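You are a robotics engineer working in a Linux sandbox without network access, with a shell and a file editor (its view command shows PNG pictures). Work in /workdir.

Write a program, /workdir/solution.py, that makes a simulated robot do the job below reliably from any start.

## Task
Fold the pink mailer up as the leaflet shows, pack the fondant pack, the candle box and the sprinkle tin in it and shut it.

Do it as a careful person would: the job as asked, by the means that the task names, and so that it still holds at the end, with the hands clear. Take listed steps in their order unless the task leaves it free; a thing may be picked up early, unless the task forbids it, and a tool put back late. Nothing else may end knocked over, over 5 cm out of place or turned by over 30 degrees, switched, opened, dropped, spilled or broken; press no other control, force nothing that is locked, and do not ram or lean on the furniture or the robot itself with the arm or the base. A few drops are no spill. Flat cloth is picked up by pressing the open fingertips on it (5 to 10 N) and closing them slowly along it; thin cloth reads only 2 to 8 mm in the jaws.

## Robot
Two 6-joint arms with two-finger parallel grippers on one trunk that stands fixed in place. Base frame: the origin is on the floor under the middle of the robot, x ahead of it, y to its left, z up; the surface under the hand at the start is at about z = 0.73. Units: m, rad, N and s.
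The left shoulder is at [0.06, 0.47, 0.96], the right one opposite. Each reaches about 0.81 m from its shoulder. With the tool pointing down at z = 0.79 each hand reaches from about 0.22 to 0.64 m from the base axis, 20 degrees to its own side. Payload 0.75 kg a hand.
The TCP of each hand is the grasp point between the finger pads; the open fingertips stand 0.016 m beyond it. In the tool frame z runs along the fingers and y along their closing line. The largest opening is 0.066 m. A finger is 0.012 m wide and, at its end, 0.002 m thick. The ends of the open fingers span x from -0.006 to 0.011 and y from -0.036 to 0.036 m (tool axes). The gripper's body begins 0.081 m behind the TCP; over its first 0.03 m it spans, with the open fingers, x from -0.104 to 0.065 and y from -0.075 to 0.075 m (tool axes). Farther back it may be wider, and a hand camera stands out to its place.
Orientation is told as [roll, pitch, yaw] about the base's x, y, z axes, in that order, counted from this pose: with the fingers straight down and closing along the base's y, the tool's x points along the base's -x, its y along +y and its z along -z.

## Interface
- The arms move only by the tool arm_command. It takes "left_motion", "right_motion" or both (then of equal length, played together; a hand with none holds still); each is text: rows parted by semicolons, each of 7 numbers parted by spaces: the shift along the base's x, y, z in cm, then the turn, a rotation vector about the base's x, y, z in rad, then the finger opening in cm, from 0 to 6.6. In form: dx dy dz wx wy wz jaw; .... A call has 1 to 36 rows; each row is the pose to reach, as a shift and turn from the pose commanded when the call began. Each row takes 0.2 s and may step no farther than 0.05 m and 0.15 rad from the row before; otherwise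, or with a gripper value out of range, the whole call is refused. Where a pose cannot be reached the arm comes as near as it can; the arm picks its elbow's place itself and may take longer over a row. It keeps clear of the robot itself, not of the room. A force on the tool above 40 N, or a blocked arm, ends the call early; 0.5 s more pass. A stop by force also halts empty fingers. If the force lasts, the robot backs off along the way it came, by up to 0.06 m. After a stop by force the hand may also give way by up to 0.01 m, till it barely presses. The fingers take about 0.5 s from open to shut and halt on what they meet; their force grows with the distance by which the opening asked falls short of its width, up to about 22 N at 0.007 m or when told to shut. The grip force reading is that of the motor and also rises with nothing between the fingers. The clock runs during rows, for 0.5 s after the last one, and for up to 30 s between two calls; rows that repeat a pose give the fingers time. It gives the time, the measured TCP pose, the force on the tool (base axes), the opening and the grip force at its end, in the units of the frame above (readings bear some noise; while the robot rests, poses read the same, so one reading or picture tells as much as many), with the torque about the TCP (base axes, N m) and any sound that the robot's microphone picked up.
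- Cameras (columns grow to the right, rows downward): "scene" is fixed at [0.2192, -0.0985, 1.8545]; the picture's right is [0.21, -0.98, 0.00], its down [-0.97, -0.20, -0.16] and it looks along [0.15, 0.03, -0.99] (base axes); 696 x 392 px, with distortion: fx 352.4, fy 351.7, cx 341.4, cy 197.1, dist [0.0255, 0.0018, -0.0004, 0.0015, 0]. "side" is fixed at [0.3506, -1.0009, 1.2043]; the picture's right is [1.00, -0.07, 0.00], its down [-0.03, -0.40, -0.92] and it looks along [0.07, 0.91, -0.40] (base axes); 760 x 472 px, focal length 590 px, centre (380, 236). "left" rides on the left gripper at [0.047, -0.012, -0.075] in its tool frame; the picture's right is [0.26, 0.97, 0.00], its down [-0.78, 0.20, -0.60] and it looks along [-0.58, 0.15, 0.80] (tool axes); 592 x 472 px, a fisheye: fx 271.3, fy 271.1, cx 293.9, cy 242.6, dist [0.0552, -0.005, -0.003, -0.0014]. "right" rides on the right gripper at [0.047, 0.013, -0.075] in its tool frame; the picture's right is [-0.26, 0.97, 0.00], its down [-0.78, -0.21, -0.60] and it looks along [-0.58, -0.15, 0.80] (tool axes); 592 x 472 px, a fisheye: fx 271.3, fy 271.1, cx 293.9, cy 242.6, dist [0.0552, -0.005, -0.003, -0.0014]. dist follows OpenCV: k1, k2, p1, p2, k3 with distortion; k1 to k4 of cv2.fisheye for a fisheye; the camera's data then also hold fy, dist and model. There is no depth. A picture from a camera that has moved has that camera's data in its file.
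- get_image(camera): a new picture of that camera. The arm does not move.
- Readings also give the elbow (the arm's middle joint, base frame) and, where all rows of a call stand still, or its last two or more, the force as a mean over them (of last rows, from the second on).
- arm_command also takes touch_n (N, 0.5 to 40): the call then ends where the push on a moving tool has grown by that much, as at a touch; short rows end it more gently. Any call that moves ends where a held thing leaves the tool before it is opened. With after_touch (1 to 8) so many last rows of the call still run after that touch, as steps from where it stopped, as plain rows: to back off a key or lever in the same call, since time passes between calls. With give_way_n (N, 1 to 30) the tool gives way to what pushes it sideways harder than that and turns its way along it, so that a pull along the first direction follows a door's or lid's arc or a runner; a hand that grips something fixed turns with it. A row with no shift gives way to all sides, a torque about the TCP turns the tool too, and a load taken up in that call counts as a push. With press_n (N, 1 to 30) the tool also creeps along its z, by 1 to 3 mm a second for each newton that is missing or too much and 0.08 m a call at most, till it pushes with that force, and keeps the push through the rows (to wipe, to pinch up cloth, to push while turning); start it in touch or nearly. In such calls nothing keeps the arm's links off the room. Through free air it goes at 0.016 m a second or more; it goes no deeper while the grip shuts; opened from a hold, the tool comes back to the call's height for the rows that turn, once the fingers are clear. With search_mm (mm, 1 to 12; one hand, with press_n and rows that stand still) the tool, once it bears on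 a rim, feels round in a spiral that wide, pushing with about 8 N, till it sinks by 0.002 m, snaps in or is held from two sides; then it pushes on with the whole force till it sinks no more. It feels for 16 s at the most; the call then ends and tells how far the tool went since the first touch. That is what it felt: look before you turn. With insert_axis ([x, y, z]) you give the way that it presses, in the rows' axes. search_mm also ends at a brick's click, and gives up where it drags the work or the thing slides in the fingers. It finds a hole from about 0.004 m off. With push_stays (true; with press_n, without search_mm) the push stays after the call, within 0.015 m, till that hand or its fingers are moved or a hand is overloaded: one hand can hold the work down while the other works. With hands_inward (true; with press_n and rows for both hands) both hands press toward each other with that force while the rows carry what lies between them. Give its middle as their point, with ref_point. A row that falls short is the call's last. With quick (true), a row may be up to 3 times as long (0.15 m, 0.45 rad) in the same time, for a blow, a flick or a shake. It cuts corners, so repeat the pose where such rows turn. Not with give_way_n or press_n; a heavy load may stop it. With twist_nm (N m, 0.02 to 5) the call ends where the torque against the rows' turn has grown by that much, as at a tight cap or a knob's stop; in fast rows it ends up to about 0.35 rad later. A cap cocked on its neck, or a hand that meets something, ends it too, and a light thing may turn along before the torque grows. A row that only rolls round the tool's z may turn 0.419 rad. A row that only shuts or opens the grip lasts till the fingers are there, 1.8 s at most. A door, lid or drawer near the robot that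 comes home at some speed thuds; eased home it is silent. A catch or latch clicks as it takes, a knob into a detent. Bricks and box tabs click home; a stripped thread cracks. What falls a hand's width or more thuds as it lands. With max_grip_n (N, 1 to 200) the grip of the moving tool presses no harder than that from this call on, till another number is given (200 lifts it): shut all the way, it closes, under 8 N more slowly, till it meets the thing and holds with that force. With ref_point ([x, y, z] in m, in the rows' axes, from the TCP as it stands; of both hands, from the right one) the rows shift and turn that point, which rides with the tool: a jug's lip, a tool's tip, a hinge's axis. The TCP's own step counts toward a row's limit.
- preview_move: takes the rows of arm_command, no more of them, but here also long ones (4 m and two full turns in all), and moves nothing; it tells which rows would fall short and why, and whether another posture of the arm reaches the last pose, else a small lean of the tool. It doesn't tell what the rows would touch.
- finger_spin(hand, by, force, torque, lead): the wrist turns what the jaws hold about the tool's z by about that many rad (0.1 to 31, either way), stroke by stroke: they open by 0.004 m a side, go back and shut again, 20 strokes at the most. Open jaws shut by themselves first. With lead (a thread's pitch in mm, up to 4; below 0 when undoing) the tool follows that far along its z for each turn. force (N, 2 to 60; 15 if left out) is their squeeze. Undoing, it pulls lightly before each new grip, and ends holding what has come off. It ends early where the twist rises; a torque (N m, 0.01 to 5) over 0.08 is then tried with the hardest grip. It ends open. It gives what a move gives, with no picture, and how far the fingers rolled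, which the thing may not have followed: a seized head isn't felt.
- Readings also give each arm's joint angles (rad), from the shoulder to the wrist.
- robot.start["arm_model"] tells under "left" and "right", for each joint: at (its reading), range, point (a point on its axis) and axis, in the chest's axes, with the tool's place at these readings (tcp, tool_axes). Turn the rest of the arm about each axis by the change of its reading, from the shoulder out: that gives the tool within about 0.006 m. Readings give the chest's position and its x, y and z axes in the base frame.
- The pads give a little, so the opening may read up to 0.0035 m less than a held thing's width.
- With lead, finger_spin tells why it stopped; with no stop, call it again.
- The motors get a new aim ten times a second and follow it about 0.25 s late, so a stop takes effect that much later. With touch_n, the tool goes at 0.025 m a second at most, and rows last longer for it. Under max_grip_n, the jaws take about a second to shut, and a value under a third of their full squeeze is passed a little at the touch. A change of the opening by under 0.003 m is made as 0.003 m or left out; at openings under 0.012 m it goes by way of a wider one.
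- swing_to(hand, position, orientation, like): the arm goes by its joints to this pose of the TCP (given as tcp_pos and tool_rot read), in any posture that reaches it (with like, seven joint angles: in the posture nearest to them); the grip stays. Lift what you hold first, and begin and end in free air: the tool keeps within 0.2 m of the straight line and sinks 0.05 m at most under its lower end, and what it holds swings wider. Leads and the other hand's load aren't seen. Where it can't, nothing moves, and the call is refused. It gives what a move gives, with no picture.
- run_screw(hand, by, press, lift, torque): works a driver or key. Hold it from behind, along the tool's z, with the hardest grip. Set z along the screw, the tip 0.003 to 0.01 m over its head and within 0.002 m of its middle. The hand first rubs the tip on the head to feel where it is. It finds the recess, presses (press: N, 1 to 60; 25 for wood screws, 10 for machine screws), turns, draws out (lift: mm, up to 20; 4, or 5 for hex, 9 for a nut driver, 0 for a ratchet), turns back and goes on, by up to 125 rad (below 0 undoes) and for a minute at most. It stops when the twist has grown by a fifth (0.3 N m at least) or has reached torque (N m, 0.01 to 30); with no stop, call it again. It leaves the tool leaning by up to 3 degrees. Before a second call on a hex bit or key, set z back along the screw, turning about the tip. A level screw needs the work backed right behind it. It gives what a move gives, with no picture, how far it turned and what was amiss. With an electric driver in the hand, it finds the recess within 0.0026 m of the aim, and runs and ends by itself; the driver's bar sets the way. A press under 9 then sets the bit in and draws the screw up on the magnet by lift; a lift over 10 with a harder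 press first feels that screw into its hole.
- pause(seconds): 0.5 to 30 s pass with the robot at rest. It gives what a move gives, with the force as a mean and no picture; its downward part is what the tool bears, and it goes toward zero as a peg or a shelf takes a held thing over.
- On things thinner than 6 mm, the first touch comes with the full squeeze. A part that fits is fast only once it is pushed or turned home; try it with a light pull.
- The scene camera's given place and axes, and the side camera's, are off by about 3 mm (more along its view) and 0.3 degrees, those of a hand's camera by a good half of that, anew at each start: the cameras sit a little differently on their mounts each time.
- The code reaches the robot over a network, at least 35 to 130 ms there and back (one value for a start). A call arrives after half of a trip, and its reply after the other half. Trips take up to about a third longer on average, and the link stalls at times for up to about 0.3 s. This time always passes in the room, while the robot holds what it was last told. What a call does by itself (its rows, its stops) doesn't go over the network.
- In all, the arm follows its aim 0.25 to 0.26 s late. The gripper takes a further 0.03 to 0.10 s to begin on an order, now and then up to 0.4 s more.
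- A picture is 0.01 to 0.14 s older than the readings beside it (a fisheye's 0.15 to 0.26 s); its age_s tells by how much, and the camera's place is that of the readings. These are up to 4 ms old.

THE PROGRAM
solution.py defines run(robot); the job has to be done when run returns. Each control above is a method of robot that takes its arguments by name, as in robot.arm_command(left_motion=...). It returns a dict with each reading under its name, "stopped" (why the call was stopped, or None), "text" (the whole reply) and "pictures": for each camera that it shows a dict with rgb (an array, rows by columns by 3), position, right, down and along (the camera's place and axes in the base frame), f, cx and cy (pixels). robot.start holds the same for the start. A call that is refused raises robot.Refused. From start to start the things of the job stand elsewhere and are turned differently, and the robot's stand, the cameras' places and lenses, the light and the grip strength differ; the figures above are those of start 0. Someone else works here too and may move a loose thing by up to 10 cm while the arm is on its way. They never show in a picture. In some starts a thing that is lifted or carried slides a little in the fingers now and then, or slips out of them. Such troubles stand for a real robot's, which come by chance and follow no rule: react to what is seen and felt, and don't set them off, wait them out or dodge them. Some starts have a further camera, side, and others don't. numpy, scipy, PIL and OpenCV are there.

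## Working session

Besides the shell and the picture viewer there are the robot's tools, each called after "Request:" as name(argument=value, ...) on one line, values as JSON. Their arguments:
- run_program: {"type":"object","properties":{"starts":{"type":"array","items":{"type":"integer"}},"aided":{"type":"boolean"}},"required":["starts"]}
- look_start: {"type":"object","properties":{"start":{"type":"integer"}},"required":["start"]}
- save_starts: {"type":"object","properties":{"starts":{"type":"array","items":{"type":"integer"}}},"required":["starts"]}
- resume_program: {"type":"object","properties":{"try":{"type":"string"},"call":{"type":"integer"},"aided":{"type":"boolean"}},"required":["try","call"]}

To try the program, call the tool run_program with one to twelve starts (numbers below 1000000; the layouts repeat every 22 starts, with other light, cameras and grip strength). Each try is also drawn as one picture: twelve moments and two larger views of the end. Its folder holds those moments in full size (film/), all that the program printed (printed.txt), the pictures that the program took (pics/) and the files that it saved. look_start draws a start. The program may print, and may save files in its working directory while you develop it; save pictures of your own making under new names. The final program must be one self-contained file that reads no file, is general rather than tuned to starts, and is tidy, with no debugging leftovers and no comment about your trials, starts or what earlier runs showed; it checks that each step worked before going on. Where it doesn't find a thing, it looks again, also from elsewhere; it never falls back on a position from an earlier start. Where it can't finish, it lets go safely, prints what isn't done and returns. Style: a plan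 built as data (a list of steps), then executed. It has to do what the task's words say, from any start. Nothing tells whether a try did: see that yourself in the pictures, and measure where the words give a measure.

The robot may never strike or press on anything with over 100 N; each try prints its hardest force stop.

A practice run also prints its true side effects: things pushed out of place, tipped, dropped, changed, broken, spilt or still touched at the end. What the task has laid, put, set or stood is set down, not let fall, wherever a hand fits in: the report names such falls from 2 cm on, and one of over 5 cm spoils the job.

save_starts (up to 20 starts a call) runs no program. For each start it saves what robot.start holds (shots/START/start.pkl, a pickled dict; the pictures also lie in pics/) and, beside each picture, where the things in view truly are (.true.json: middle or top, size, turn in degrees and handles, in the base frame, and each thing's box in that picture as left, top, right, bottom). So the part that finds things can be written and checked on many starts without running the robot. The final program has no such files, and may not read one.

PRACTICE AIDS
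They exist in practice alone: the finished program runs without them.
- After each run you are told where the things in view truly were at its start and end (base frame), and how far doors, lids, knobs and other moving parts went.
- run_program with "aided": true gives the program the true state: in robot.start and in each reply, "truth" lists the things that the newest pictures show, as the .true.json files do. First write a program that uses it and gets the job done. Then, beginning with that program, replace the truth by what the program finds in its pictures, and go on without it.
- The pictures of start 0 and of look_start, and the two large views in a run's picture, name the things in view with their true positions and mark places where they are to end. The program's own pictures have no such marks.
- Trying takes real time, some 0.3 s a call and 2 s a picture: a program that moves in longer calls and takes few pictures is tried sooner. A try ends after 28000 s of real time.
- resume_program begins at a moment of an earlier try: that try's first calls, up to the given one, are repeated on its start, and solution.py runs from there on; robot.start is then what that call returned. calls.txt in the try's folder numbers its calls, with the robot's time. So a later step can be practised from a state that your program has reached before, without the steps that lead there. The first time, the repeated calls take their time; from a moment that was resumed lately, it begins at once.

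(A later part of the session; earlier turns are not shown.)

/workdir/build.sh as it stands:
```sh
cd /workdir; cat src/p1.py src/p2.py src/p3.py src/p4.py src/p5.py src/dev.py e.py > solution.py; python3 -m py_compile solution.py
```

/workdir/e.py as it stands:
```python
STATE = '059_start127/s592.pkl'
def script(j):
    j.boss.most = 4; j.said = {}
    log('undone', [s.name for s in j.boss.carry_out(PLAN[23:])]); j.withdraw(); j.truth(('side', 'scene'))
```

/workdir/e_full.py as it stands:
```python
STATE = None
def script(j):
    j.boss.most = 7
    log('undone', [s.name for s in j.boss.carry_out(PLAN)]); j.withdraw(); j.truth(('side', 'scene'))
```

Request:
resume_program(try="059_start127", call=592, aided=true)

```text
start 127: the program ran to its end; ended at 1390 s after 45 calls; force stops 0; side effects: none; picture: runs/068_start127/film.png
truly, at the start (base frame, m): pink mailer middle [0.359, -0.189, 0.731], turned -104.0 degrees; fondant pack middle [0.496, 0.236, 0.746], turned 124.0 degrees; pink mailer inside top [0.362, -0.19, 0.733], turned -104.0 degrees; candle box middle [0.426, 0.179, 0.746], turned 133.0 degrees; sprinkle tin middle [0.565, 0.293, 0.746], turned 129.0 degrees; pink mailer left front ear middle [0.295, -0.054, 0.731], turned to -0.0 degrees (shut 90.0, open 0.0); pink mailer left outer wall middle [0.39, -0.063, 0.731], turned to -0.0 degrees (shut 90.0, open 0.0); pink mailer front wall middle [0.266, -0.166, 0.731], turned to 0.0 degrees (shut 90.0, open 0.0); pink mailer left wall top middle [0.399, -0.024, 0.731], turned to 0.0 degrees (shut 90.0, open 0.0); goods board middle [0.496, 0.236, 0.734], turned 129.0 degrees; pink mailer left inner wall middle [0.409, 0.014, 0.731], turned to 0.0 degrees (shut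 90.0, open 0.0); pink mailer left back ear middle [0.478, -0.099, 0.731], turned to 0.0 degrees (shut 90.0, open 0.0); pink mailer back wall middle [0.451, -0.212, 0.731], turned to -0.0 degrees (shut 90.0, open 0.0); pink mailer right front ear middle [0.239, -0.28, 0.731], turned to -0.0 degrees (shut 90.0, open 0.0); pink mailer right outer wall middle [0.327, -0.315, 0.731], turned to -0.0 degrees (shut 90.0, open 0.0); pink mailer left lid wing middle [0.569, -0.129, 0.731], turned to 0.0 degrees (shut 90.0, open 0.0)
truly, at the end (base frame, m): pink mailer right wall top middle [0.313, -0.265, 0.804], turned to 94.1 degrees (shut 90.0, open 0.0); pink mailer right outer wall middle [0.313, -0.269, 0.768], turned to 89.7 degrees (shut 90.0, open 0.0); pink mailer right inner wall middle [0.314, -0.261, 0.768], turned to 85.4 degrees (shut 90.0, open 0.0); pink mailer right lid wing middle [0.316, -0.254, 0.775], turned to 97.3 degrees (shut 90.0, open 0.0); goods board middle [0.497, 0.236, 0.734], turned 129.0 degrees; pink mailer left wall top middle [0.336, -0.086, 0.805], turned to 81.3 degrees (shut 90.0, open 0.0); pink mailer left outer wall middle [0.336, -0.083, 0.768], turned to 89.7 degrees (shut 90.0, open 0.0); pink mailer lid middle [0.325, -0.176, 0.802], turned to 91.0 degrees (shut 90.0, open 0.0); pink mailer left inner wall middle [0.336, -0.09, 0.77], turned to 98.1 degrees (shut 90.0, open 0.0); pink mailer left lid wing middle [0.336, -0.1, 0.776], turned to 100.9 degrees (shut 90.0, open 0.0); pink mailer tuck flap middle [0.269, -0.169, 0.767], turned to 88.6 degrees (shut 90.0, open 0.0); pink mailer front wall middle [0.266, -0.168, 0.768], turned to 89.3 degrees (shut 90.0, open 0.0); pink mailer back wall middle [0.383, -0.183, 0.768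], turned to 91.0 degrees (shut 90.0, open 0.0)
truly, parts that move: pink mailer left front ear turns from 90 (shut) to 0 (open) degrees: -0 at the start, -16.7 to 164.8 on the way, 90.3 at the end; pink mailer left outer wall turns from 90 (shut) to 0 (open) degrees: -0 at the start, -1.3 to 90.4 on the way, 89.7 at the end; pink mailer front wall turns from 90 (shut) to 0 (open) degrees: 0 at the start, 0 to 144 on the way, 89.3 at the end; pink mailer left wall top turns from 90 (shut) to 0 (open) degrees: 0 at the start, -0.9 to 97.9 on the way, 81.3 at the end; pink mailer left inner wall turns from 90 (shut) to 0 (open) degrees: 0 at the start, -0.1 to 110 on the way, 98.1 at the end; pink mailer left back ear turns from 90 (shut) to 0 (open) degrees: 0 at the start, -4.6 to 151.7 on the way, 90.1 at the end; pink mailer back wall turns from 90 (shut) to 0 (open) degrees: -0 at the start, -0 to 138 on the way, 91 at the end; pink mailer right front ear turns from 90 (shut) to 0 (open) degrees: -0 at the start, -16.7 to 158.9 on the way, 89.8 at the end
```

```bash
cd /workdir; cat runs/068_start127/log.txt; OMP_NUM_THREADS=1 python3 tr.py 068_start127 23 right
```

```text
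== s592 t=0 23 shut the lid
   TRUE@probe (0.325 -0.175 -7) front=90 lid=46 tuck=114 lfe=90 lbe=90 lw=101 lo=90 lt=81 li=98 rw=97 rt=94
   TRUE@probe lid=65
   TRUE@wait lid=91 tuck=88 rfe=90
   TRUE@wait back=91
   measure@616   lid 89/91
   TRUE ro=90 ri=85
== s617 t=1336 24 see that it stays shut
undone []
== s637 t=1389 end
# 068_start127
  593 [  20. -156.  122.] err [ 4.7 -2.  -1.1] push [0. 0. 0.] F [-4.  2.  3.] gap 0
  594 [ -27. -327.  199.] err [-1.7  2.2 -0.6] push [0. 0. 0.] F [-0. -0. -5.] gap 66
  598 [ -26. -327.  200.] err [-0.6  1.8  0.5] push [0. 0. 0.] F [ 2.  0. -4.] gap 66
  600 [ 81. -30. 224.] err [-0.4  0.2 -0.1] push [0. 0. 0.] F [-12.  -6.  -0.] gap 60
  602 [ 49. -31. 186.] err [ 0.1 -0.7 -0.3] push [0. 0. 0.] F [14.  8. -1.] gap 60
  603 [-18. -31. 126.] err [-2.7 -0.9  1.7] push [0. 0. 0.] F [2. 4. 4.] gap 36
  605 [-28. -30.  98.] err [-0.3  0.4  1. ] push [0. 0. 0.] F [1. 2. 5.] gap 39
  607 [-49. -33.  76.] err [ 1.5 -3.1 -0.5] push [ 0.  0. -4.] F [3. 1. 6.] gap 66
  608 [-52. -35.  72.] err [-1.4 -4.7 -5.2] push [  0.   0. -15.] F [-2. -3. 14.] gap 66
  611 [-53. -32. 206.] err [-2.3 -1.4 -1.1] push [0. 0. 0.] F [-1. -1. -5.] gap 66
  612 [-52. -31. 207.] err [-2.  -0.7 -0.2] push [0. 0. 0.] F [-0.  0. -6.] gap 66
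```

```bash
cd /workdir && cp e_full.py e.py && bash build.sh && rm -rf src_069 && cp -r src src_069
```

```text
(no output)
```

Request:
run_program(starts=[132,133,136,137,138,139,140,142,144,145,152,153], aided=true)

```text
start 132: the program ran to its end; ended at 1329 s after 631 calls; force stops 0; side effects: none; picture: runs/069_start132/film.png
truly, at the start (base frame, m): pink mailer middle [0.299, -0.285, 0.731], turned -95.0 degrees; fondant pack middle [0.292, 0.153, 0.746], turned 178.0 degrees; pink mailer inside top [0.303, -0.286, 0.733], turned -95.0 degrees; candle box middle [0.297, 0.063, 0.746], turned -173.0 degrees; sprinkle tin middle [0.287, 0.243, 0.746], turned -177.0 degrees; pink mailer left back ear middle [0.403, -0.177, 0.731], turned to 0.0 degrees (shut 90.0, open 0.0); pink mailer left outer wall middle [0.31, -0.156, 0.731], turned to -0.0 degrees (shut 90.0, open 0.0); pink mailer back wall middle [0.395, -0.293, 0.731], turned to -0.0 degrees (shut 90.0, open 0.0); goods board middle [0.292, 0.153, 0.734], turned -177.0 degrees; pink mailer left wall top middle [0.314, -0.116, 0.731], turned to 0.0 degrees (shut 90.0, open 0.0); pink mailer left inner wall middle [0.317, -0.077, 0.731], turned to 0.0 degrees (shut 90.0, open 0.0); pink mailer left lid wing middle [0.497, -0.192, 0.731], turned to 0.0 degrees (shut 90.0, open 0.0); pink mailer lid middle [0.488, -0.301, 0.731], turned to -0.0 degrees (shut 90.0, open 0.0); pink mailer left front ear middle [0.215, -0.161, 0.731], turned to -0.0 degrees (shut 90.0, open 0.0); pink mailer front wall middle [0.204, -0.277, 0.731], turned to 0.0 degrees (shut 90.0, open 0.0); pink mailer right back ear middle [0.383, -0.409, 0.731], turned to 0.0 degrees (shut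 90.0, open 0.0)
truly, at the end (base frame, m): goods board middle [0.292, 0.153, 0.734], turned -177.0 degrees; pink mailer right wall top middle [0.329, -0.269, 0.804], turned to 93.8 degrees (shut 90.0, open 0.0); pink mailer right outer wall middle [0.328, -0.272, 0.768], turned to 89.6 degrees (shut 90.0, open 0.0); pink mailer right inner wall middle [0.329, -0.265, 0.768], turned to 85.6 degrees (shut 90.0, open 0.0); pink mailer right lid wing middle [0.331, -0.258, 0.775], turned to 96.1 degrees (shut 90.0, open 0.0); pink mailer left wall top middle [0.348, -0.089, 0.805], turned to 82.3 degrees (shut 90.0, open 0.0); pink mailer lid middle [0.339, -0.179, 0.803], turned to 90.9 degrees (shut 90.0, open 0.0); pink mailer left outer wall middle [0.348, -0.086, 0.768], turned to 89.7 degrees (shut 90.0, open 0.0); pink mailer left inner wall middle [0.348, -0.093, 0.769], turned to 97.1 degrees (shut 90.0, open 0.0); pink mailer tuck flap middle [0.282, -0.173, 0.768], turned to 88.8 degrees (shut 90.0, open 0.0); pink mailer front wall middle [0.279, -0.172, 0.768], turned to 89.3 degrees (shut 90.0, open 0.0); pink mailer back wall middle [0.396, -0.185, 0.768], turned to 91.0 degrees (shut 90.0, open 0.0)
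truly, parts that move: pink mailer left back ear turns from 90 (shut) to 0 (open) degrees: 0 at the start, -2.6 to 155.2 on the way, 90.1 at the end; pink mailer left outer wall turns from 90 (shut) to 0 (open) degrees: -0 at the start, -0.3 to 90.5 on the way, 89.7 at the end; pink mailer back wall turns from 90 (shut) to 0 (open) degrees: -0 at the start, -0 to 136.4 on the way, 91 at the end; pink mailer left wall top turns from 90 (shut) to 0 (open) degrees: 0 at the start, -0.3 to 98.6 on the way, 82.3 at the end; pink mailer left inner wall turns from 90 (shut) to 0 (open) degrees: 0 at the start, 0 to 110.1 on the way, 97.1 at the end; pink mailer left lid wing turns from 90 (shut) to 0 (open) degrees: 0 at the start, -17.1 to 155.6 on the way, 92.3 at the end; pink mailer lid turns from 90 (shut) to 0 (open) degrees: -0 at the start, -3.3 to 91.3 on the way, 90.9 at the end; pink mailer left front ear turns from 90 (shut) to 0 (open) degrees: -0 at the start, -13.3 to 164.2 on the way, 90.5 at the end
lift the back wall: the card is not bent far enough
lift the front wall: the card is not bent far enough

start 133: the program ran to its end; ended at 1277 s after 601 calls; force stops 0; side effects: none; picture: runs/069_start133/film.png
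truly, at the start (base frame, m): pink mailer middle [0.335, -0.217, 0.731], turned -118.0 degrees; fondant pack middle [0.411, 0.199, 0.746], turned 54.0 degrees; pink mailer inside top [0.339, -0.219, 0.733], turned -118.0 degrees; candle box middle [0.333, 0.244, 0.746], turned 63.0 degrees; sprinkle tin middle [0.488, 0.153, 0.746], turned 59.0 degrees; goods board middle [0.411, 0.199, 0.734], turned 59.0 degrees; pink mailer back wall middle [0.42, -0.261, 0.731], turned to -0.0 degrees (shut 90.0, open 0.0); pink mailer left outer wall middle [0.395, -0.102, 0.731], turned to -0.0 degrees (shut 90.0, open 0.0); pink mailer left back ear middle [0.472, -0.157, 0.731], turned to 0.0 degrees (shut 90.0, open 0.0); pink mailer front wall middle [0.251, -0.173, 0.731], turned to 0.0 degrees (shut 90.0, open 0.0); pink mailer left wall top middle [0.414, -0.066, 0.731], turned to 0.0 degrees (shut 90.0, open 0.0); pink mailer left front ear middle [0.306, -0.07, 0.731], turned to -0.0 degrees (shut 90.0, open 0.0); pink mailer left inner wall middle [0.432, -0.032, 0.731], turned to 0.0 degrees (shut 90.0, open 0.0); pink mailer right outer wall middle [0.275, -0.332, 0.731], turned to -0.0 degrees (shut 90.0, open 0.0); pink mailer right back ear middle [0.364, -0.364, 0.731], turned to 0.0 degrees (shut 90.0, open 0.0); pink mailer lid middle [0.503, -0.305, 0.731], turned to -0.0 degrees (shut 90.0, open 0.0)
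truly, at the end (base frame, m): goods board middle [0.412, 0.198, 0.734], turned 59.0 degrees; pink mailer right wall top middle [0.324, -0.265, 0.804], turned to 93.9 degrees (shut 90.0, open 0.0); pink mailer right outer wall middle [0.323, -0.268, 0.768], turned to 89.6 degrees (shut 90.0, open 0.0); pink mailer right inner wall middle [0.324, -0.261, 0.768], turned to 85.5 degrees (shut 90.0, open 0.0); pink mailer right lid wing middle [0.326, -0.254, 0.775], turned to 96.7 degrees (shut 90.0, open 0.0); pink mailer left wall top middle [0.344, -0.086, 0.805], turned to 80.8 degrees (shut 90.0, open 0.0); pink mailer lid middle [0.334, -0.175, 0.802], turned to 91.1 degrees (shut 90.0, open 0.0); pink mailer left outer wall middle [0.344, -0.082, 0.768], turned to 89.7 degrees (shut 90.0, open 0.0); pink mailer left inner wall middle [0.344, -0.089, 0.77], turned to 98.5 degrees (shut 90.0, open 0.0); pink mailer left lid wing middle [0.344, -0.095, 0.775], turned to 92.5 degrees (shut 90.0, open 0.0); pink mailer tuck flap middle [0.278, -0.169, 0.767], turned to 88.6 degrees (shut 90.0, open 0.0); pink mailer front wall middle [0.275, -0.168, 0.768], turned to 89.3 degrees (shut 90.0, open 0.0); pink mailer back wall middle [0.392, -0.182, 0.768], turned to 91.0 degrees (shut 90.0, open 0.0)
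truly, parts that move: pink mailer back wall turns from 90 (shut) to 0 (open) degrees: -0 at the start, -0 to 137.1 on the way, 91 at the end; pink mailer left outer wall turns from 90 (shut) to 0 (open) degrees: -0 at the start, -0.2 to 90.4 on the way, 89.7 at the end; pink mailer left back ear turns from 90 (shut) to 0 (open) degrees: 0 at the start, -3.6 to 150.8 on the way, 90.1 at the end; pink mailer front wall turns from 90 (shut) to 0 (open) degrees: 0 at the start, 0 to 142.1 on the way, 89.3 at the end; pink mailer left wall top turns from 90 (shut) to 0 (open) degrees: 0 at the start, -0.3 to 98.1 on the way, 80.8 at the end; pink mailer left front ear turns from 90 (shut) to 0 (open) degrees: -0 at the start, -12 to 164.8 on the way, 90 at the end; pink mailer left inner wall turns from 90 (shut) to 0 (open) degrees: 0 at the start, 0 to 110.7 on the way, 98.5 at the end; pink mailer right outer wall turns from 90 (shut) to 0 (open) degrees: -0 at the start, -0.1 to 90.4 on the way, 89.6 at the end
lift the front wall: the card is not bent far enough

start 136: the program ran to its end; ended at 1263 s after 593 calls; force stops 0; side effects: none; picture: runs/069_start136/film.png
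truly, at the start (base frame, m): pink mailer middle [0.372, -0.265, 0.731], turned -89.0 degrees; fondant pack middle [0.588, 0.151, 0.746], turned 8.0 degrees; pink mailer inside top [0.376, -0.265, 0.733], turned -89.0 degrees; candle box middle [0.568, 0.239, 0.746], turned 17.0 degrees; sprinkle tin middle [0.609, 0.064, 0.746], turned 13.0 degrees; pink mailer back wall middle [0.467, -0.263, 0.731], turned to 0.0 degrees (shut 90.0, open 0.0); pink mailer front wall middle [0.276, -0.267, 0.731], turned to -0.0 degrees (shut 90.0, open 0.0); pink mailer left outer wall middle [0.369, -0.135, 0.731], turned to -0.0 degrees (shut 90.0, open 0.0); pink mailer left back ear middle [0.463, -0.147, 0.731], turned to 0.0 degrees (shut 90.0, open 0.0); pink mailer right outer wall middle [0.374, -0.395, 0.731], turned to 0.0 degrees (shut 90.0, open 0.0); pink mailer right back ear middle [0.468, -0.379, 0.731], turned to 0.0 degrees (shut 90.0, open 0.0); pink mailer left front ear middle [0.275, -0.15, 0.731], turned to -0.0 degrees (shut 90.0, open 0.0); pink mailer left wall top middle [0.368, -0.095, 0.731], turned to 0.0 degrees (shut 90.0, open 0.0); pink mailer left inner wall middle [0.367, -0.056, 0.731], turned to 0.0 degrees (shut 90.0, open 0.0); pink mailer right front ear middle [0.28, -0.383, 0.731], turned to 0.0 degrees (shut 90.0, open 0.0); pink mailer lid middle [0.561, -0.261, 0.731], turned to 0.0 degrees (shut 90.0, open 0.0)
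truly, at the end (base frame, m): pink mailer middle [0.33, -0.181, 0.732], turned -97.0 degrees; pink mailer right wall top middle [0.318, -0.27, 0.804], turned to 93.7 degrees (shut 90.0, open 0.0); pink mailer right outer wall middle [0.318, -0.273, 0.768], turned to 89.6 degrees (shut 90.0, open 0.0); pink mailer right inner wall middle [0.319, -0.266, 0.768], turned to 85.8 degrees (shut 90.0, open 0.0); pink mailer right lid wing middle [0.321, -0.26, 0.775], turned to 95.1 degrees (shut 90.0, open 0.0); pink mailer left wall top middle [0.341, -0.091, 0.804], turned to 94.8 degrees (shut 90.0, open 0.0); pink mailer lid middle [0.33, -0.181, 0.802], turned to 91.0 degrees (shut 90.0, open 0.0); pink mailer left outer wall middle [0.341, -0.088, 0.768], turned to 89.7 degrees (shut 90.0, open 0.0); pink mailer left inner wall middle [0.341, -0.094, 0.768], turned to 85.5 degrees (shut 90.0, open 0.0); pink mailer left lid wing middle [0.341, -0.101, 0.775], turned to 92.8 degrees (shut 90.0, open 0.0); pink mailer tuck flap middle [0.274, -0.174, 0.767], turned to 88.6 degrees (shut 90.0, open 0.0); pink mailer front wall middle [0.271, -0.173, 0.768], turned to 89.3 degrees (shut 90.0, open 0.0); pink mailer back wall middle [0.388, -0.188, 0.768], turned to 91.0 degrees (shut 90.0, open 0.0); goods board middle [0.59, 0.151, 0.734], turned 13.0 degrees
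truly, parts that move: pink mailer back wall turns from 90 (shut) to 0 (open) degrees: 0 at the start, 0 to 137.5 on the way, 91 at the end; pink mailer front wall turns from 90 (shut) to 0 (open) degrees: -0 at the start, -0 to 141.6 on the way, 89.3 at the end; pink mailer left outer wall turns from 90 (shut) to 0 (open) degrees: -0 at the start, -0.2 to 90.4 on the way, 89.7 at the end; pink mailer left back ear turns from 90 (shut) to 0 (open) degrees: 0 at the start, -4.2 to 151.8 on the way, 89.5 at the end; pink mailer right outer wall turns from 90 (shut) to 0 (open) degrees: 0 at the start, 0 to 90.4 on the way, 89.6 at the end; pink mailer right back ear turns from 90 (shut) to 0 (open) degrees: 0 at the start, -1 to 155.4 on the way, 89.6 at the end; pink mailer left front ear turns from 90 (shut) to 0 (open) degrees: -0 at the start, -10.8 to 164.6 on the way, 89.9 at the end; pink mailer left wall top turns from 90 (shut) to 0 (open) degrees: 0 at the start, -0.3 to 97.8 on the way, 94.8 at the end
lift the front wall: the card is not bent far enough

start 137: the program ran to its end; ended at 1372 s after 614 calls; force stops 0; side effects: none; picture: runs/069_start137/film.png
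truly, at the start (base frame, m): pink mailer middle [0.372, -0.189, 0.731], turned -105.0 degrees; fondant pack middle [0.503, 0.256, 0.746], turned -27.0 degrees; pink mailer inside top [0.376, -0.19, 0.733], turned -105.0 degrees; candle box middle [0.537, 0.339, 0.746], turned -18.0 degrees; sprinkle tin middle [0.469, 0.173, 0.746], turned -22.0 degrees; pink mailer front wall middle [0.28, -0.164, 0.731], turned to 0.0 degrees (shut 90.0, open 0.0); pink mailer left front ear middle [0.31, -0.052, 0.731], turned to -0.0 degrees (shut 90.0, open 0.0); goods board middle [0.503, 0.256, 0.734], turned -22.0 degrees; pink mailer left outer wall middle [0.405, -0.063, 0.731], turned to -0.0 degrees (shut 90.0, open 0.0); pink mailer left inner wall middle [0.425, 0.014, 0.731], turned to 0.0 degrees (shut 90.0, open 0.0); pink mailer left wall top middle [0.415, -0.024, 0.731], turned to 0.0 degrees (shut 90.0, open 0.0); pink mailer back wall middle [0.465, -0.213, 0.731], turned to -0.0 degrees (shut 90.0, open 0.0); pink mailer right front ear middle [0.251, -0.277, 0.731], turned to -0.0 degrees (shut 90.0, open 0.0); pink mailer left back ear middle [0.493, -0.1, 0.731], turned to 0.0 degrees (shut 90.0, open 0.0); pink mailer right outer wall middle [0.339, -0.314, 0.731], turned to -0.0 degrees (shut 90.0, open 0.0); pink mailer right back ear middle [0.434, -0.325, 0.731], turned to 0.0 degrees (shut 90.0, open 0.0)
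truly, at the end (base frame, m): pink mailer right wall top middle [0.317, -0.271, 0.804], turned to 94.8 degrees (shut 90.0, open 0.0); pink mailer right outer wall middle [0.317, -0.275, 0.768], turned to 89.7 degrees (shut 90.0, open 0.0); pink mailer right inner wall middle [0.318, -0.267, 0.768], turned to 84.7 degrees (shut 90.0, open 0.0); pink mailer right lid wing middle [0.32, -0.26, 0.775], turned to 96.6 degrees (shut 90.0, open 0.0); goods board middle [0.505, 0.256, 0.734], turned -22.0 degrees; pink mailer left wall top middle [0.341, -0.093, 0.805], turned to 81.5 degrees (shut 90.0, open 0.0); pink mailer lid middle [0.329, -0.182, 0.802], turned to 91.1 degrees (shut 90.0, open 0.0); pink mailer left outer wall middle [0.342, -0.089, 0.768], turned to 89.7 degrees (shut 90.0, open 0.0); pink mailer left inner wall middle [0.341, -0.096, 0.77], turned to 97.9 degrees (shut 90.0, open 0.0); pink mailer left lid wing middle [0.341, -0.102, 0.775], turned to 92.7 degrees (shut 90.0, open 0.0); pink mailer tuck flap middle [0.273, -0.174, 0.767], turned to 88.5 degrees (shut 90.0, open 0.0); pink mailer front wall middle [0.27, -0.174, 0.768], turned to 89.3 degrees (shut 90.0, open 0.0); pink mailer back wall middle [0.387, -0.19, 0.768], turned to 91.0 degrees (shut 90.0, open 0.0)
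truly, parts that move: pink mailer front wall turns from 90 (shut) to 0 (open) degrees: 0 at the start, 0 to 143 on the way, 89.3 at the end; pink mailer left front ear turns from 90 (shut) to 0 (open) degrees: -0 at the start, -13.8 to 164.2 on the way, 90 at the end; pink mailer left outer wall turns from 90 (shut) to 0 (open) degrees: -0 at the start, -0.4 to 90.4 on the way, 89.7 at the end; pink mailer left inner wall turns from 90 (shut) to 0 (open) degrees: 0 at the start, 0 to 110.5 on the way, 97.9 at the end; pink mailer left wall top turns from 90 (shut) to 0 (open) degrees: 0 at the start, -0.3 to 98.1 on the way, 81.5 at the end; pink mailer back wall turns from 90 (shut) to 0 (open) degrees: -0 at the start, -0 to 138.1 on the way, 91 at the end; pink mailer right front ear turns from 90 (shut) to 0 (open) degrees: -0 at the start, -13.8 to 156.4 on the way, 89.5 at the end; pink mailer left back ear turns from 90 (shut) to 0 (open) degrees: 0 at the start, -5.1 to 150.6 on the way, 90.1 at the end
lift the front wall: the card is not bent far enough
pack the candle box: the left arm stopped short (stopped in row 6 (left hand): the held thing left the tool; the commanded pose is now the measured one)

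start 138: the program ran to its end; ended at 1369 s after 619 calls; force stops 0; side effects: none; picture: runs/069_start138/film.png
truly, at the start (base frame, m): pink mailer middle [0.339, -0.312, 0.731], turned -89.0 degrees; fondant pack middle [0.538, 0.056, 0.746], turned 172.0 degrees; pink mailer inside top [0.343, -0.312, 0.733], turned -89.0 degrees; candle box middle [0.534, -0.034, 0.746], turned -179.0 degrees; sprinkle tin middle [0.542, 0.146, 0.746], turned 177.0 degrees; pink mailer left inner wall middle [0.336, -0.103, 0.731], turned to 0.0 degrees (shut 90.0, open 0.0); pink mailer left wall top middle [0.336, -0.142, 0.731], turned to 0.0 degrees (shut 90.0, open 0.0); goods board middle [0.538, 0.056, 0.734], turned 177.0 degrees; pink mailer back wall middle [0.435, -0.311, 0.731], turned to -0.0 degrees (shut 90.0, open 0.0); pink mailer left outer wall middle [0.337, -0.182, 0.731], turned to -0.0 degrees (shut 90.0, open 0.0); pink mailer front wall middle [0.244, -0.314, 0.731], turned to 0.0 degrees (shut 90.0, open 0.0); pink mailer right outer wall middle [0.342, -0.442, 0.731], turned to -0.0 degrees (shut 90.0, open 0.0); pink mailer left back ear middle [0.431, -0.194, 0.731], turned to 0.0 degrees (shut 90.0, open 0.0); pink mailer right back ear middle [0.435, -0.427, 0.731], turned to 0.0 degrees (shut 90.0, open 0.0); pink mailer left front ear middle [0.243, -0.198, 0.731], turned to -0.0 degrees (shut 90.0, open 0.0); pink mailer right front ear middle [0.247, -0.43, 0.731], turned to -0.0 degrees (shut 90.0, open 0.0)
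truly, at the end (base frame, m): pink mailer right wall top middle [0.321, -0.273, 0.804], turned to 94.2 degrees (shut 90.0, open 0.0); pink mailer right outer wall middle [0.321, -0.277, 0.768], turned to 89.7 degrees (shut 90.0, open 0.0); pink mailer right inner wall middle [0.322, -0.27, 0.768], turned to 85.2 degrees (shut 90.0, open 0.0); pink mailer right lid wing middle [0.324, -0.262, 0.775], turned to 97.5 degrees (shut 90.0, open 0.0); pink mailer lid middle [0.333, -0.184, 0.802], turned to 91.1 degrees (shut 90.0, open 0.0); pink mailer left wall top middle [0.343, -0.094, 0.805], turned to 81.4 degrees (shut 90.0, open 0.0); pink mailer tuck flap middle [0.276, -0.177, 0.767], turned to 88.6 degrees (shut 90.0, open 0.0); pink mailer front wall middle [0.273, -0.177, 0.768], turned to 89.3 degrees (shut 90.0, open 0.0); pink mailer left outer wall middle [0.344, -0.091, 0.768], turned to 89.7 degrees (shut 90.0, open 0.0); pink mailer left inner wall middle [0.343, -0.098, 0.77], turned to 98.0 degrees (shut 90.0, open 0.0); pink mailer back wall middle [0.39, -0.191, 0.768], turned to 91.0 degrees (shut 90.0, open 0.0); pink mailer left lid wing middle [0.344, -0.104, 0.775], turned to 92.6 degrees (shut 90.0, open 0.0); goods board middle [0.538, 0.056, 0.734], turned 177.0 degrees
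truly, parts that move: pink mailer left inner wall turns from 90 (shut) to 0 (open) degrees: 0 at the start, 0 to 110.6 on the way, 98 at the end; pink mailer left wall top turns from 90 (shut) to 0 (open) degrees: 0 at the start, -0.3 to 98.1 on the way, 81.4 at the end; pink mailer back wall turns from 90 (shut) to 0 (open) degrees: -0 at the start, -0 to 137.5 on the way, 91 at the end; pink mailer left outer wall turns from 90 (shut) to 0 (open) degrees: -0 at the start, -1.9 to 90.4 on the way, 89.7 at the end; pink mailer front wall turns from 90 (shut) to 0 (open) degrees: 0 at the start, 0 to 142.8 on the way, 89.3 at the end; pink mailer right outer wall turns from 90 (shut) to 0 (open) degrees: -0 at the start, -0 to 90.4 on the way, 89.7 at the end; pink mailer left back ear turns from 90 (shut) to 0 (open) degrees: 0 at the start, -3.6 to 149.8 on the way, 90 at the end; pink mailer right back ear turns from 90 (shut) to 0 (open) degrees: 0 at the start, -1 to 154.2 on the way, 89.5 at the end
lift the back wall: the card is not bent far enough
lift the front wall: the card is not bent far enough

start 139: the program ran to its end; ended at 1036 s after 490 calls; force stops 0; side effects: kit box left inner is still touched; picture: runs/069_start139/film.png
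truly, at the start (base frame, m): pink mailer middle [0.306, -0.347, 0.731], turned -146.0 degrees; fondant pack middle [0.413, 0.142, 0.746], turned -50.0 degrees; pink mailer inside top [0.309, -0.351, 0.733], turned -146.0 degrees; candle box middle [0.476, 0.206, 0.746], turned -41.0 degrees; sprinkle tin middle [0.35, 0.078, 0.746], turned -45.0 degrees; pink mailer left outer wall middle [0.414, -0.274, 0.731], turned to -0.0 degrees (shut 90.0, open 0.0); pink mailer left back ear middle [0.456, -0.359, 0.731], turned to 0.0 degrees (shut 90.0, open 0.0); pink mailer left wall top middle [0.447, -0.251, 0.731], turned to 0.0 degrees (shut 90.0, open 0.0); pink mailer left inner wall middle [0.479, -0.229, 0.731], turned to 0.0 degrees (shut 90.0, open 0.0); pink mailer back wall middle [0.36, -0.426, 0.731], turned to -0.0 degrees (shut 90.0, open 0.0); pink mailer left front ear middle [0.349, -0.204, 0.731], turned to -0.0 degrees (shut 90.0, open 0.0); pink mailer left lid wing middle [0.503, -0.442, 0.731], turned to 0.0 degrees (shut 90.0, open 0.0); pink mailer front wall middle [0.253, -0.269, 0.731], turned to 0.0 degrees (shut 90.0, open 0.0); goods board middle [0.413, 0.142, 0.734], turned -45.0 degrees; pink mailer lid middle [0.413, -0.504, 0.731], turned to -0.0 degrees (shut 90.0, open 0.0); pink mailer right back ear middle [0.263, -0.491, 0.731], turned to -0.0 degrees (shut 90.0, open 0.0)
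truly, at the end (base frame, m): pink mailer middle [0.262, -0.368, 0.771], turned 95.0 degrees; fondant pack middle [0.413, 0.142, 0.746], turned -50.0 degrees; pink mailer inside top [0.258, -0.368, 0.772], turned 95.0 degrees; candle box middle [0.476, 0.206, 0.746], turned -41.0 degrees; sprinkle tin middle [0.35, 0.078, 0.746], turned -45.0 degrees; pink mailer left inner wall middle [0.264, -0.474, 0.909], turned to 43.6 degrees (shut 90.0, open 0.0); pink mailer left wall top middle [0.269, -0.488, 0.874], turned to 7.8 degrees (shut 90.0, open 0.0); pink mailer left outer wall middle [0.27, -0.47, 0.838], turned to 42.0 degrees (shut 90.0, open 0.0); pink mailer left lid wing middle [0.192, -0.43, 0.926], turned to 1.2 degrees (shut 90.0, open 0.0); pink mailer left front ear middle [0.299, -0.431, 0.839], turned to 97.0 degrees (shut 90.0, open 0.0); pink mailer left back ear middle [0.232, -0.443, 0.835], turned to 88.7 degrees (shut 90.0, open 0.0); pink mailer lid middle [0.182, -0.329, 0.886], turned to -1.2 degrees (shut 90.0, open 0.0); pink mailer front wall middle [0.318, -0.347, 0.809], turned to 88.0 degrees (shut 90.0, open 0.0); pink mailer back wall middle [0.198, -0.362, 0.8], turned to 87.8 degrees (shut 90.0, open 0.0); pink mailer tuck flap middle [0.166, -0.297, 0.969], turned to 0.8 degrees (shut 90.0, open 0.0); goods board middle [0.413, 0.142, 0.734], turned -45.0 degrees
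truly, parts that move: pink mailer left outer wall turns from 90 (shut) to 0 (open) degrees: -0 at the start, -0.2 to 49.2 on the way, 42 at the end; pink mailer left back ear turns from 90 (shut) to 0 (open) degrees: 0 at the start, -4.4 to 150.8 on the way, 88.7 at the end; pink mailer left wall top turns from 90 (shut) to 0 (open) degrees: 0 at the start, -2.4 to 14.5 on the way, 7.8 at the end; pink mailer left inner wall turns from 90 (shut) to 0 (open) degrees: 0 at the start, -0.1 to 47.6 on the way, 43.6 at the end; pink mailer back wall turns from 90 (shut) to 0 (open) degrees: -0 at the start, -0 to 137.6 on the way, 87.8 at the end; pink mailer left front ear turns from 90 (shut) to 0 (open) degrees: -0 at the start, -11.5 to 164.1 on the way, 97 at the end; pink mailer left lid wing turns from 90 (shut) to 0 (open) degrees: 0 at the start, -1.2 to 1.5 on the way, 1.2 at the end; pink mailer front wall turns from 90 (shut) to 0 (open) degrees: 0 at the start, 0 to 141.9 on the way, 88 at the end
raise the left wall: the right arm stopped short (stopped in row 30 (right hand): the arm was blocked; the commanded pose is now the measured one)
raise the left wall: the mailer is not where it was
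raise the left wall: the right arm stopped short (stopped in row 21 (right hand): the arm was blocked; the commanded pose is now the measured one)
raise the left wall: the mailer is not to be seen
raise the left wall: the mailer is not to be seen
raise the left wall: the mailer is not to be seen
raise the left wall: the mailer is not to be seen

start 140: the program ran to its end; ended at 1322 s after 647 calls; force stops 0; side effects: none; picture: runs/069_start140/film.png
truly, at the start (base frame, m): pink mailer middle [0.371, -0.272, 0.731], turned -106.0 degrees; fondant pack middle [0.364, 0.128, 0.746], turned 90.0 degrees; pink mailer inside top [0.375, -0.273, 0.733], turned -106.0 degrees; candle box middle [0.274, 0.12, 0.746], turned 99.0 degrees; sprinkle tin middle [0.454, 0.136, 0.746], turned 95.0 degrees; pink mailer left outer wall middle [0.408, -0.147, 0.731], turned to -0.0 degrees (shut 90.0, open 0.0); pink mailer back wall middle [0.463, -0.299, 0.731], turned to -0.0 degrees (shut 90.0, open 0.0); pink mailer front wall middle [0.28, -0.245, 0.731], turned to 0.0 degrees (shut 90.0, open 0.0); pink mailer left back ear middle [0.495, -0.187, 0.731], turned to 0.0 degrees (shut 90.0, open 0.0); pink mailer left front ear middle [0.314, -0.133, 0.731], turned to -0.0 degrees (shut 90.0, open 0.0); pink mailer left wall top middle [0.419, -0.109, 0.731], turned to 0.0 degrees (shut 90.0, open 0.0); pink mailer left inner wall middle [0.431, -0.071, 0.731], turned to 0.0 degrees (shut 90.0, open 0.0); pink mailer right outer wall middle [0.335, -0.396, 0.731], turned to -0.0 degrees (shut 90.0, open 0.0); pink mailer right back ear middle [0.429, -0.41, 0.731], turned to 0.0 degrees (shut 90.0, open 0.0); pink mailer right front ear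 middle [0.248, -0.357, 0.731], turned to -0.0 degrees (shut 90.0, open 0.0); pink mailer lid middle [0.553, -0.325, 0.731], turned to -0.0 degrees (shut 90.0, open 0.0)
truly, at the end (base frame, m): goods board middle [0.365, 0.128, 0.734], turned 95.0 degrees; pink mailer right wall top middle [0.316, -0.255, 0.804], turned to 93.9 degrees (shut 90.0, open 0.0); pink mailer right outer wall middle [0.316, -0.258, 0.768], turned to 89.6 degrees (shut 90.0, open 0.0); pink mailer right inner wall middle [0.317, -0.251, 0.768], turned to 85.5 degrees (shut 90.0, open 0.0); pink mailer right lid wing middle [0.319, -0.244, 0.775], turned to 96.8 degrees (shut 90.0, open 0.0); pink mailer left wall top middle [0.338, -0.076, 0.804], turned to 94.8 degrees (shut 90.0, open 0.0); pink mailer left outer wall middle [0.339, -0.073, 0.768], turned to 89.7 degrees (shut 90.0, open 0.0); pink mailer left inner wall middle [0.338, -0.079, 0.768], turned to 85.2 degrees (shut 90.0, open 0.0); pink mailer left lid wing middle [0.338, -0.086, 0.775], turned to 94.4 degrees (shut 90.0, open 0.0); pink mailer lid middle [0.327, -0.166, 0.802], turned to 91.1 degrees (shut 90.0, open 0.0); pink mailer tuck flap middle [0.271, -0.159, 0.767], turned to 88.5 degrees (shut 90.0, open 0.0); pink mailer front wall middle [0.268, -0.158, 0.768], turned to 89.3 degrees (shut 90.0, open 0.0); pink mailer back wall middle [0.385, -0.173, 0.768], turned to 91.0 degrees (shut 90.0, open 0.0)
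truly, parts that move: pink mailer left outer wall turns from 90 (shut) to 0 (open) degrees: -0 at the start, -0.3 to 90.4 on the way, 89.7 at the end; pink mailer back wall turns from 90 (shut) to 0 (open) degrees: -0 at the start, -0 to 138.5 on the way, 91 at the end; pink mailer front wall turns from 90 (shut) to 0 (open) degrees: 0 at the start, 0 to 142.1 on the way, 89.3 at the end; pink mailer left back ear turns from 90 (shut) to 0 (open) degrees: 0 at the start, -5.7 to 151.3 on the way, 89.5 at the end; pink mailer left front ear turns from 90 (shut) to 0 (open) degrees: -0 at the start, -11.9 to 164.9 on the way, 89.5 at the end; pink mailer left wall top turns from 90 (shut) to 0 (open) degrees: 0 at the start, -0.3 to 97.9 on the way, 94.8 at the end; pink mailer left inner wall turns from 90 (shut) to 0 (open) degrees: 0 at the start, 0 to 111.2 on the way, 85.2 at the end; pink mailer right outer wall turns from 90 (shut) to 0 (open) degrees: -0 at the start, -0 to 90.4 on the way, 89.6 at the end
lift the back wall: the card is not bent far enough
lift the front wall: the card is not bent far enough
lift the front wall: the card is not bent far enough

start 142: the program ran to its end; ended at 1292 s after 639 calls; force stops 0; side effects: none; picture: runs/069_start142/film.png
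truly, at the start (base frame, m): pink mailer middle [0.288, -0.285, 0.731], turned -88.0 degrees; fondant pack middle [0.411, 0.116, 0.746], turned -118.0 degrees; pink mailer inside top [0.292, -0.285, 0.733], turned -88.0 degrees; candle box middle [0.493, 0.081, 0.746], turned -109.0 degrees; sprinkle tin middle [0.328, 0.152, 0.746], turned -113.0 degrees; goods board middle [0.411, 0.116, 0.734], turned -113.0 degrees; pink mailer left inner wall middle [0.282, -0.076, 0.731], turned to 0.0 degrees (shut 90.0, open 0.0); pink mailer left wall top middle [0.283, -0.115, 0.731], turned to 0.0 degrees (shut 90.0, open 0.0); pink mailer left outer wall middle [0.284, -0.155, 0.731], turned to -0.0 degrees (shut 90.0, open 0.0); pink mailer left back ear middle [0.379, -0.166, 0.731], turned to 0.0 degrees (shut 90.0, open 0.0); pink mailer left lid wing middle [0.474, -0.17, 0.731], turned to 0.0 degrees (shut 90.0, open 0.0); pink mailer left front ear middle [0.191, -0.172, 0.731], turned to -0.0 degrees (shut 90.0, open 0.0); pink mailer back wall middle [0.384, -0.282, 0.731], turned to -0.0 degrees (shut 90.0, open 0.0); pink mailer lid middle [0.478, -0.279, 0.731], turned to -0.0 degrees (shut 90.0, open 0.0); pink mailer front wall middle [0.193, -0.288, 0.731], turned to 0.0 degrees (shut 90.0, open 0.0); pink mailer right back ear middle [0.386, -0.399, 0.731], turned to 0.0 degrees (shut 90.0, open 0.0)
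truly, at the end (base frame, m): goods board middle [0.411, 0.116, 0.734], turned -113.0 degrees; pink mailer right wall top middle [0.323, -0.257, 0.804], turned to 93.9 degrees (shut 90.0, open 0.0); pink mailer right outer wall middle [0.323, -0.261, 0.768], turned to 89.6 degrees (shut 90.0, open 0.0); pink mailer right inner wall middle [0.324, -0.253, 0.768], turned to 85.5 degrees (shut 90.0, open 0.0); pink mailer right lid wing middle [0.326, -0.245, 0.775], turned to 99.0 degrees (shut 90.0, open 0.0); pink mailer left wall top middle [0.344, -0.078, 0.805], turned to 81.0 degrees (shut 90.0, open 0.0); pink mailer left outer wall middle [0.345, -0.075, 0.768], turned to 89.7 degrees (shut 90.0, open 0.0); pink mailer left inner wall middle [0.344, -0.082, 0.77], turned to 98.4 degrees (shut 90.0, open 0.0); pink mailer lid middle [0.334, -0.168, 0.802], turned to 91.1 degrees (shut 90.0, open 0.0); pink mailer left lid wing middle [0.345, -0.088, 0.775], turned to 93.8 degrees (shut 90.0, open 0.0); pink mailer tuck flap middle [0.278, -0.161, 0.767], turned to 88.5 degrees (shut 90.0, open 0.0); pink mailer front wall middle [0.275, -0.161, 0.768], turned to 89.3 degrees (shut 90.0, open 0.0); pink mailer back wall middle [0.392, -0.174, 0.768], turned to 91.0 degrees (shut 90.0, open 0.0)
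truly, parts that move: pink mailer left inner wall turns from 90 (shut) to 0 (open) degrees: 0 at the start, 0 to 110.2 on the way, 98.4 at the end; pink mailer left wall top turns from 90 (shut) to 0 (open) degrees: 0 at the start, -1.3 to 98 on the way, 81 at the end; pink mailer left outer wall turns from 90 (shut) to 0 (open) degrees: -0 at the start, -0.9 to 90.4 on the way, 89.7 at the end; pink mailer left back ear turns from 90 (shut) to 0 (open) degrees: 0 at the start, -4.4 to 156 on the way, 90.1 at the end; pink mailer left lid wing turns from 90 (shut) to 0 (open) degrees: 0 at the start, -14.5 to 158.1 on the way, 93.8 at the end; pink mailer left front ear turns from 90 (shut) to 0 (open) degrees: -0 at the start, -14.6 to 164.5 on the way, 90 at the end; pink mailer back wall turns from 90 (shut) to 0 (open) degrees: -0 at the start, -0 to 137.9 on the way, 91 at the end; pink mailer lid turns from 90 (shut) to 0 (open) degrees: -0 at the start, -3.4 to 91.3 on the way, 91.1 at the end
lift the back wall: the card is not bent far enough
lift the front wall: the card is not bent far enough

start 144: the program ran to its end; ended at 1360 s after 643 calls; force stops 0; side effects: none; picture: runs/069_start144/film.png
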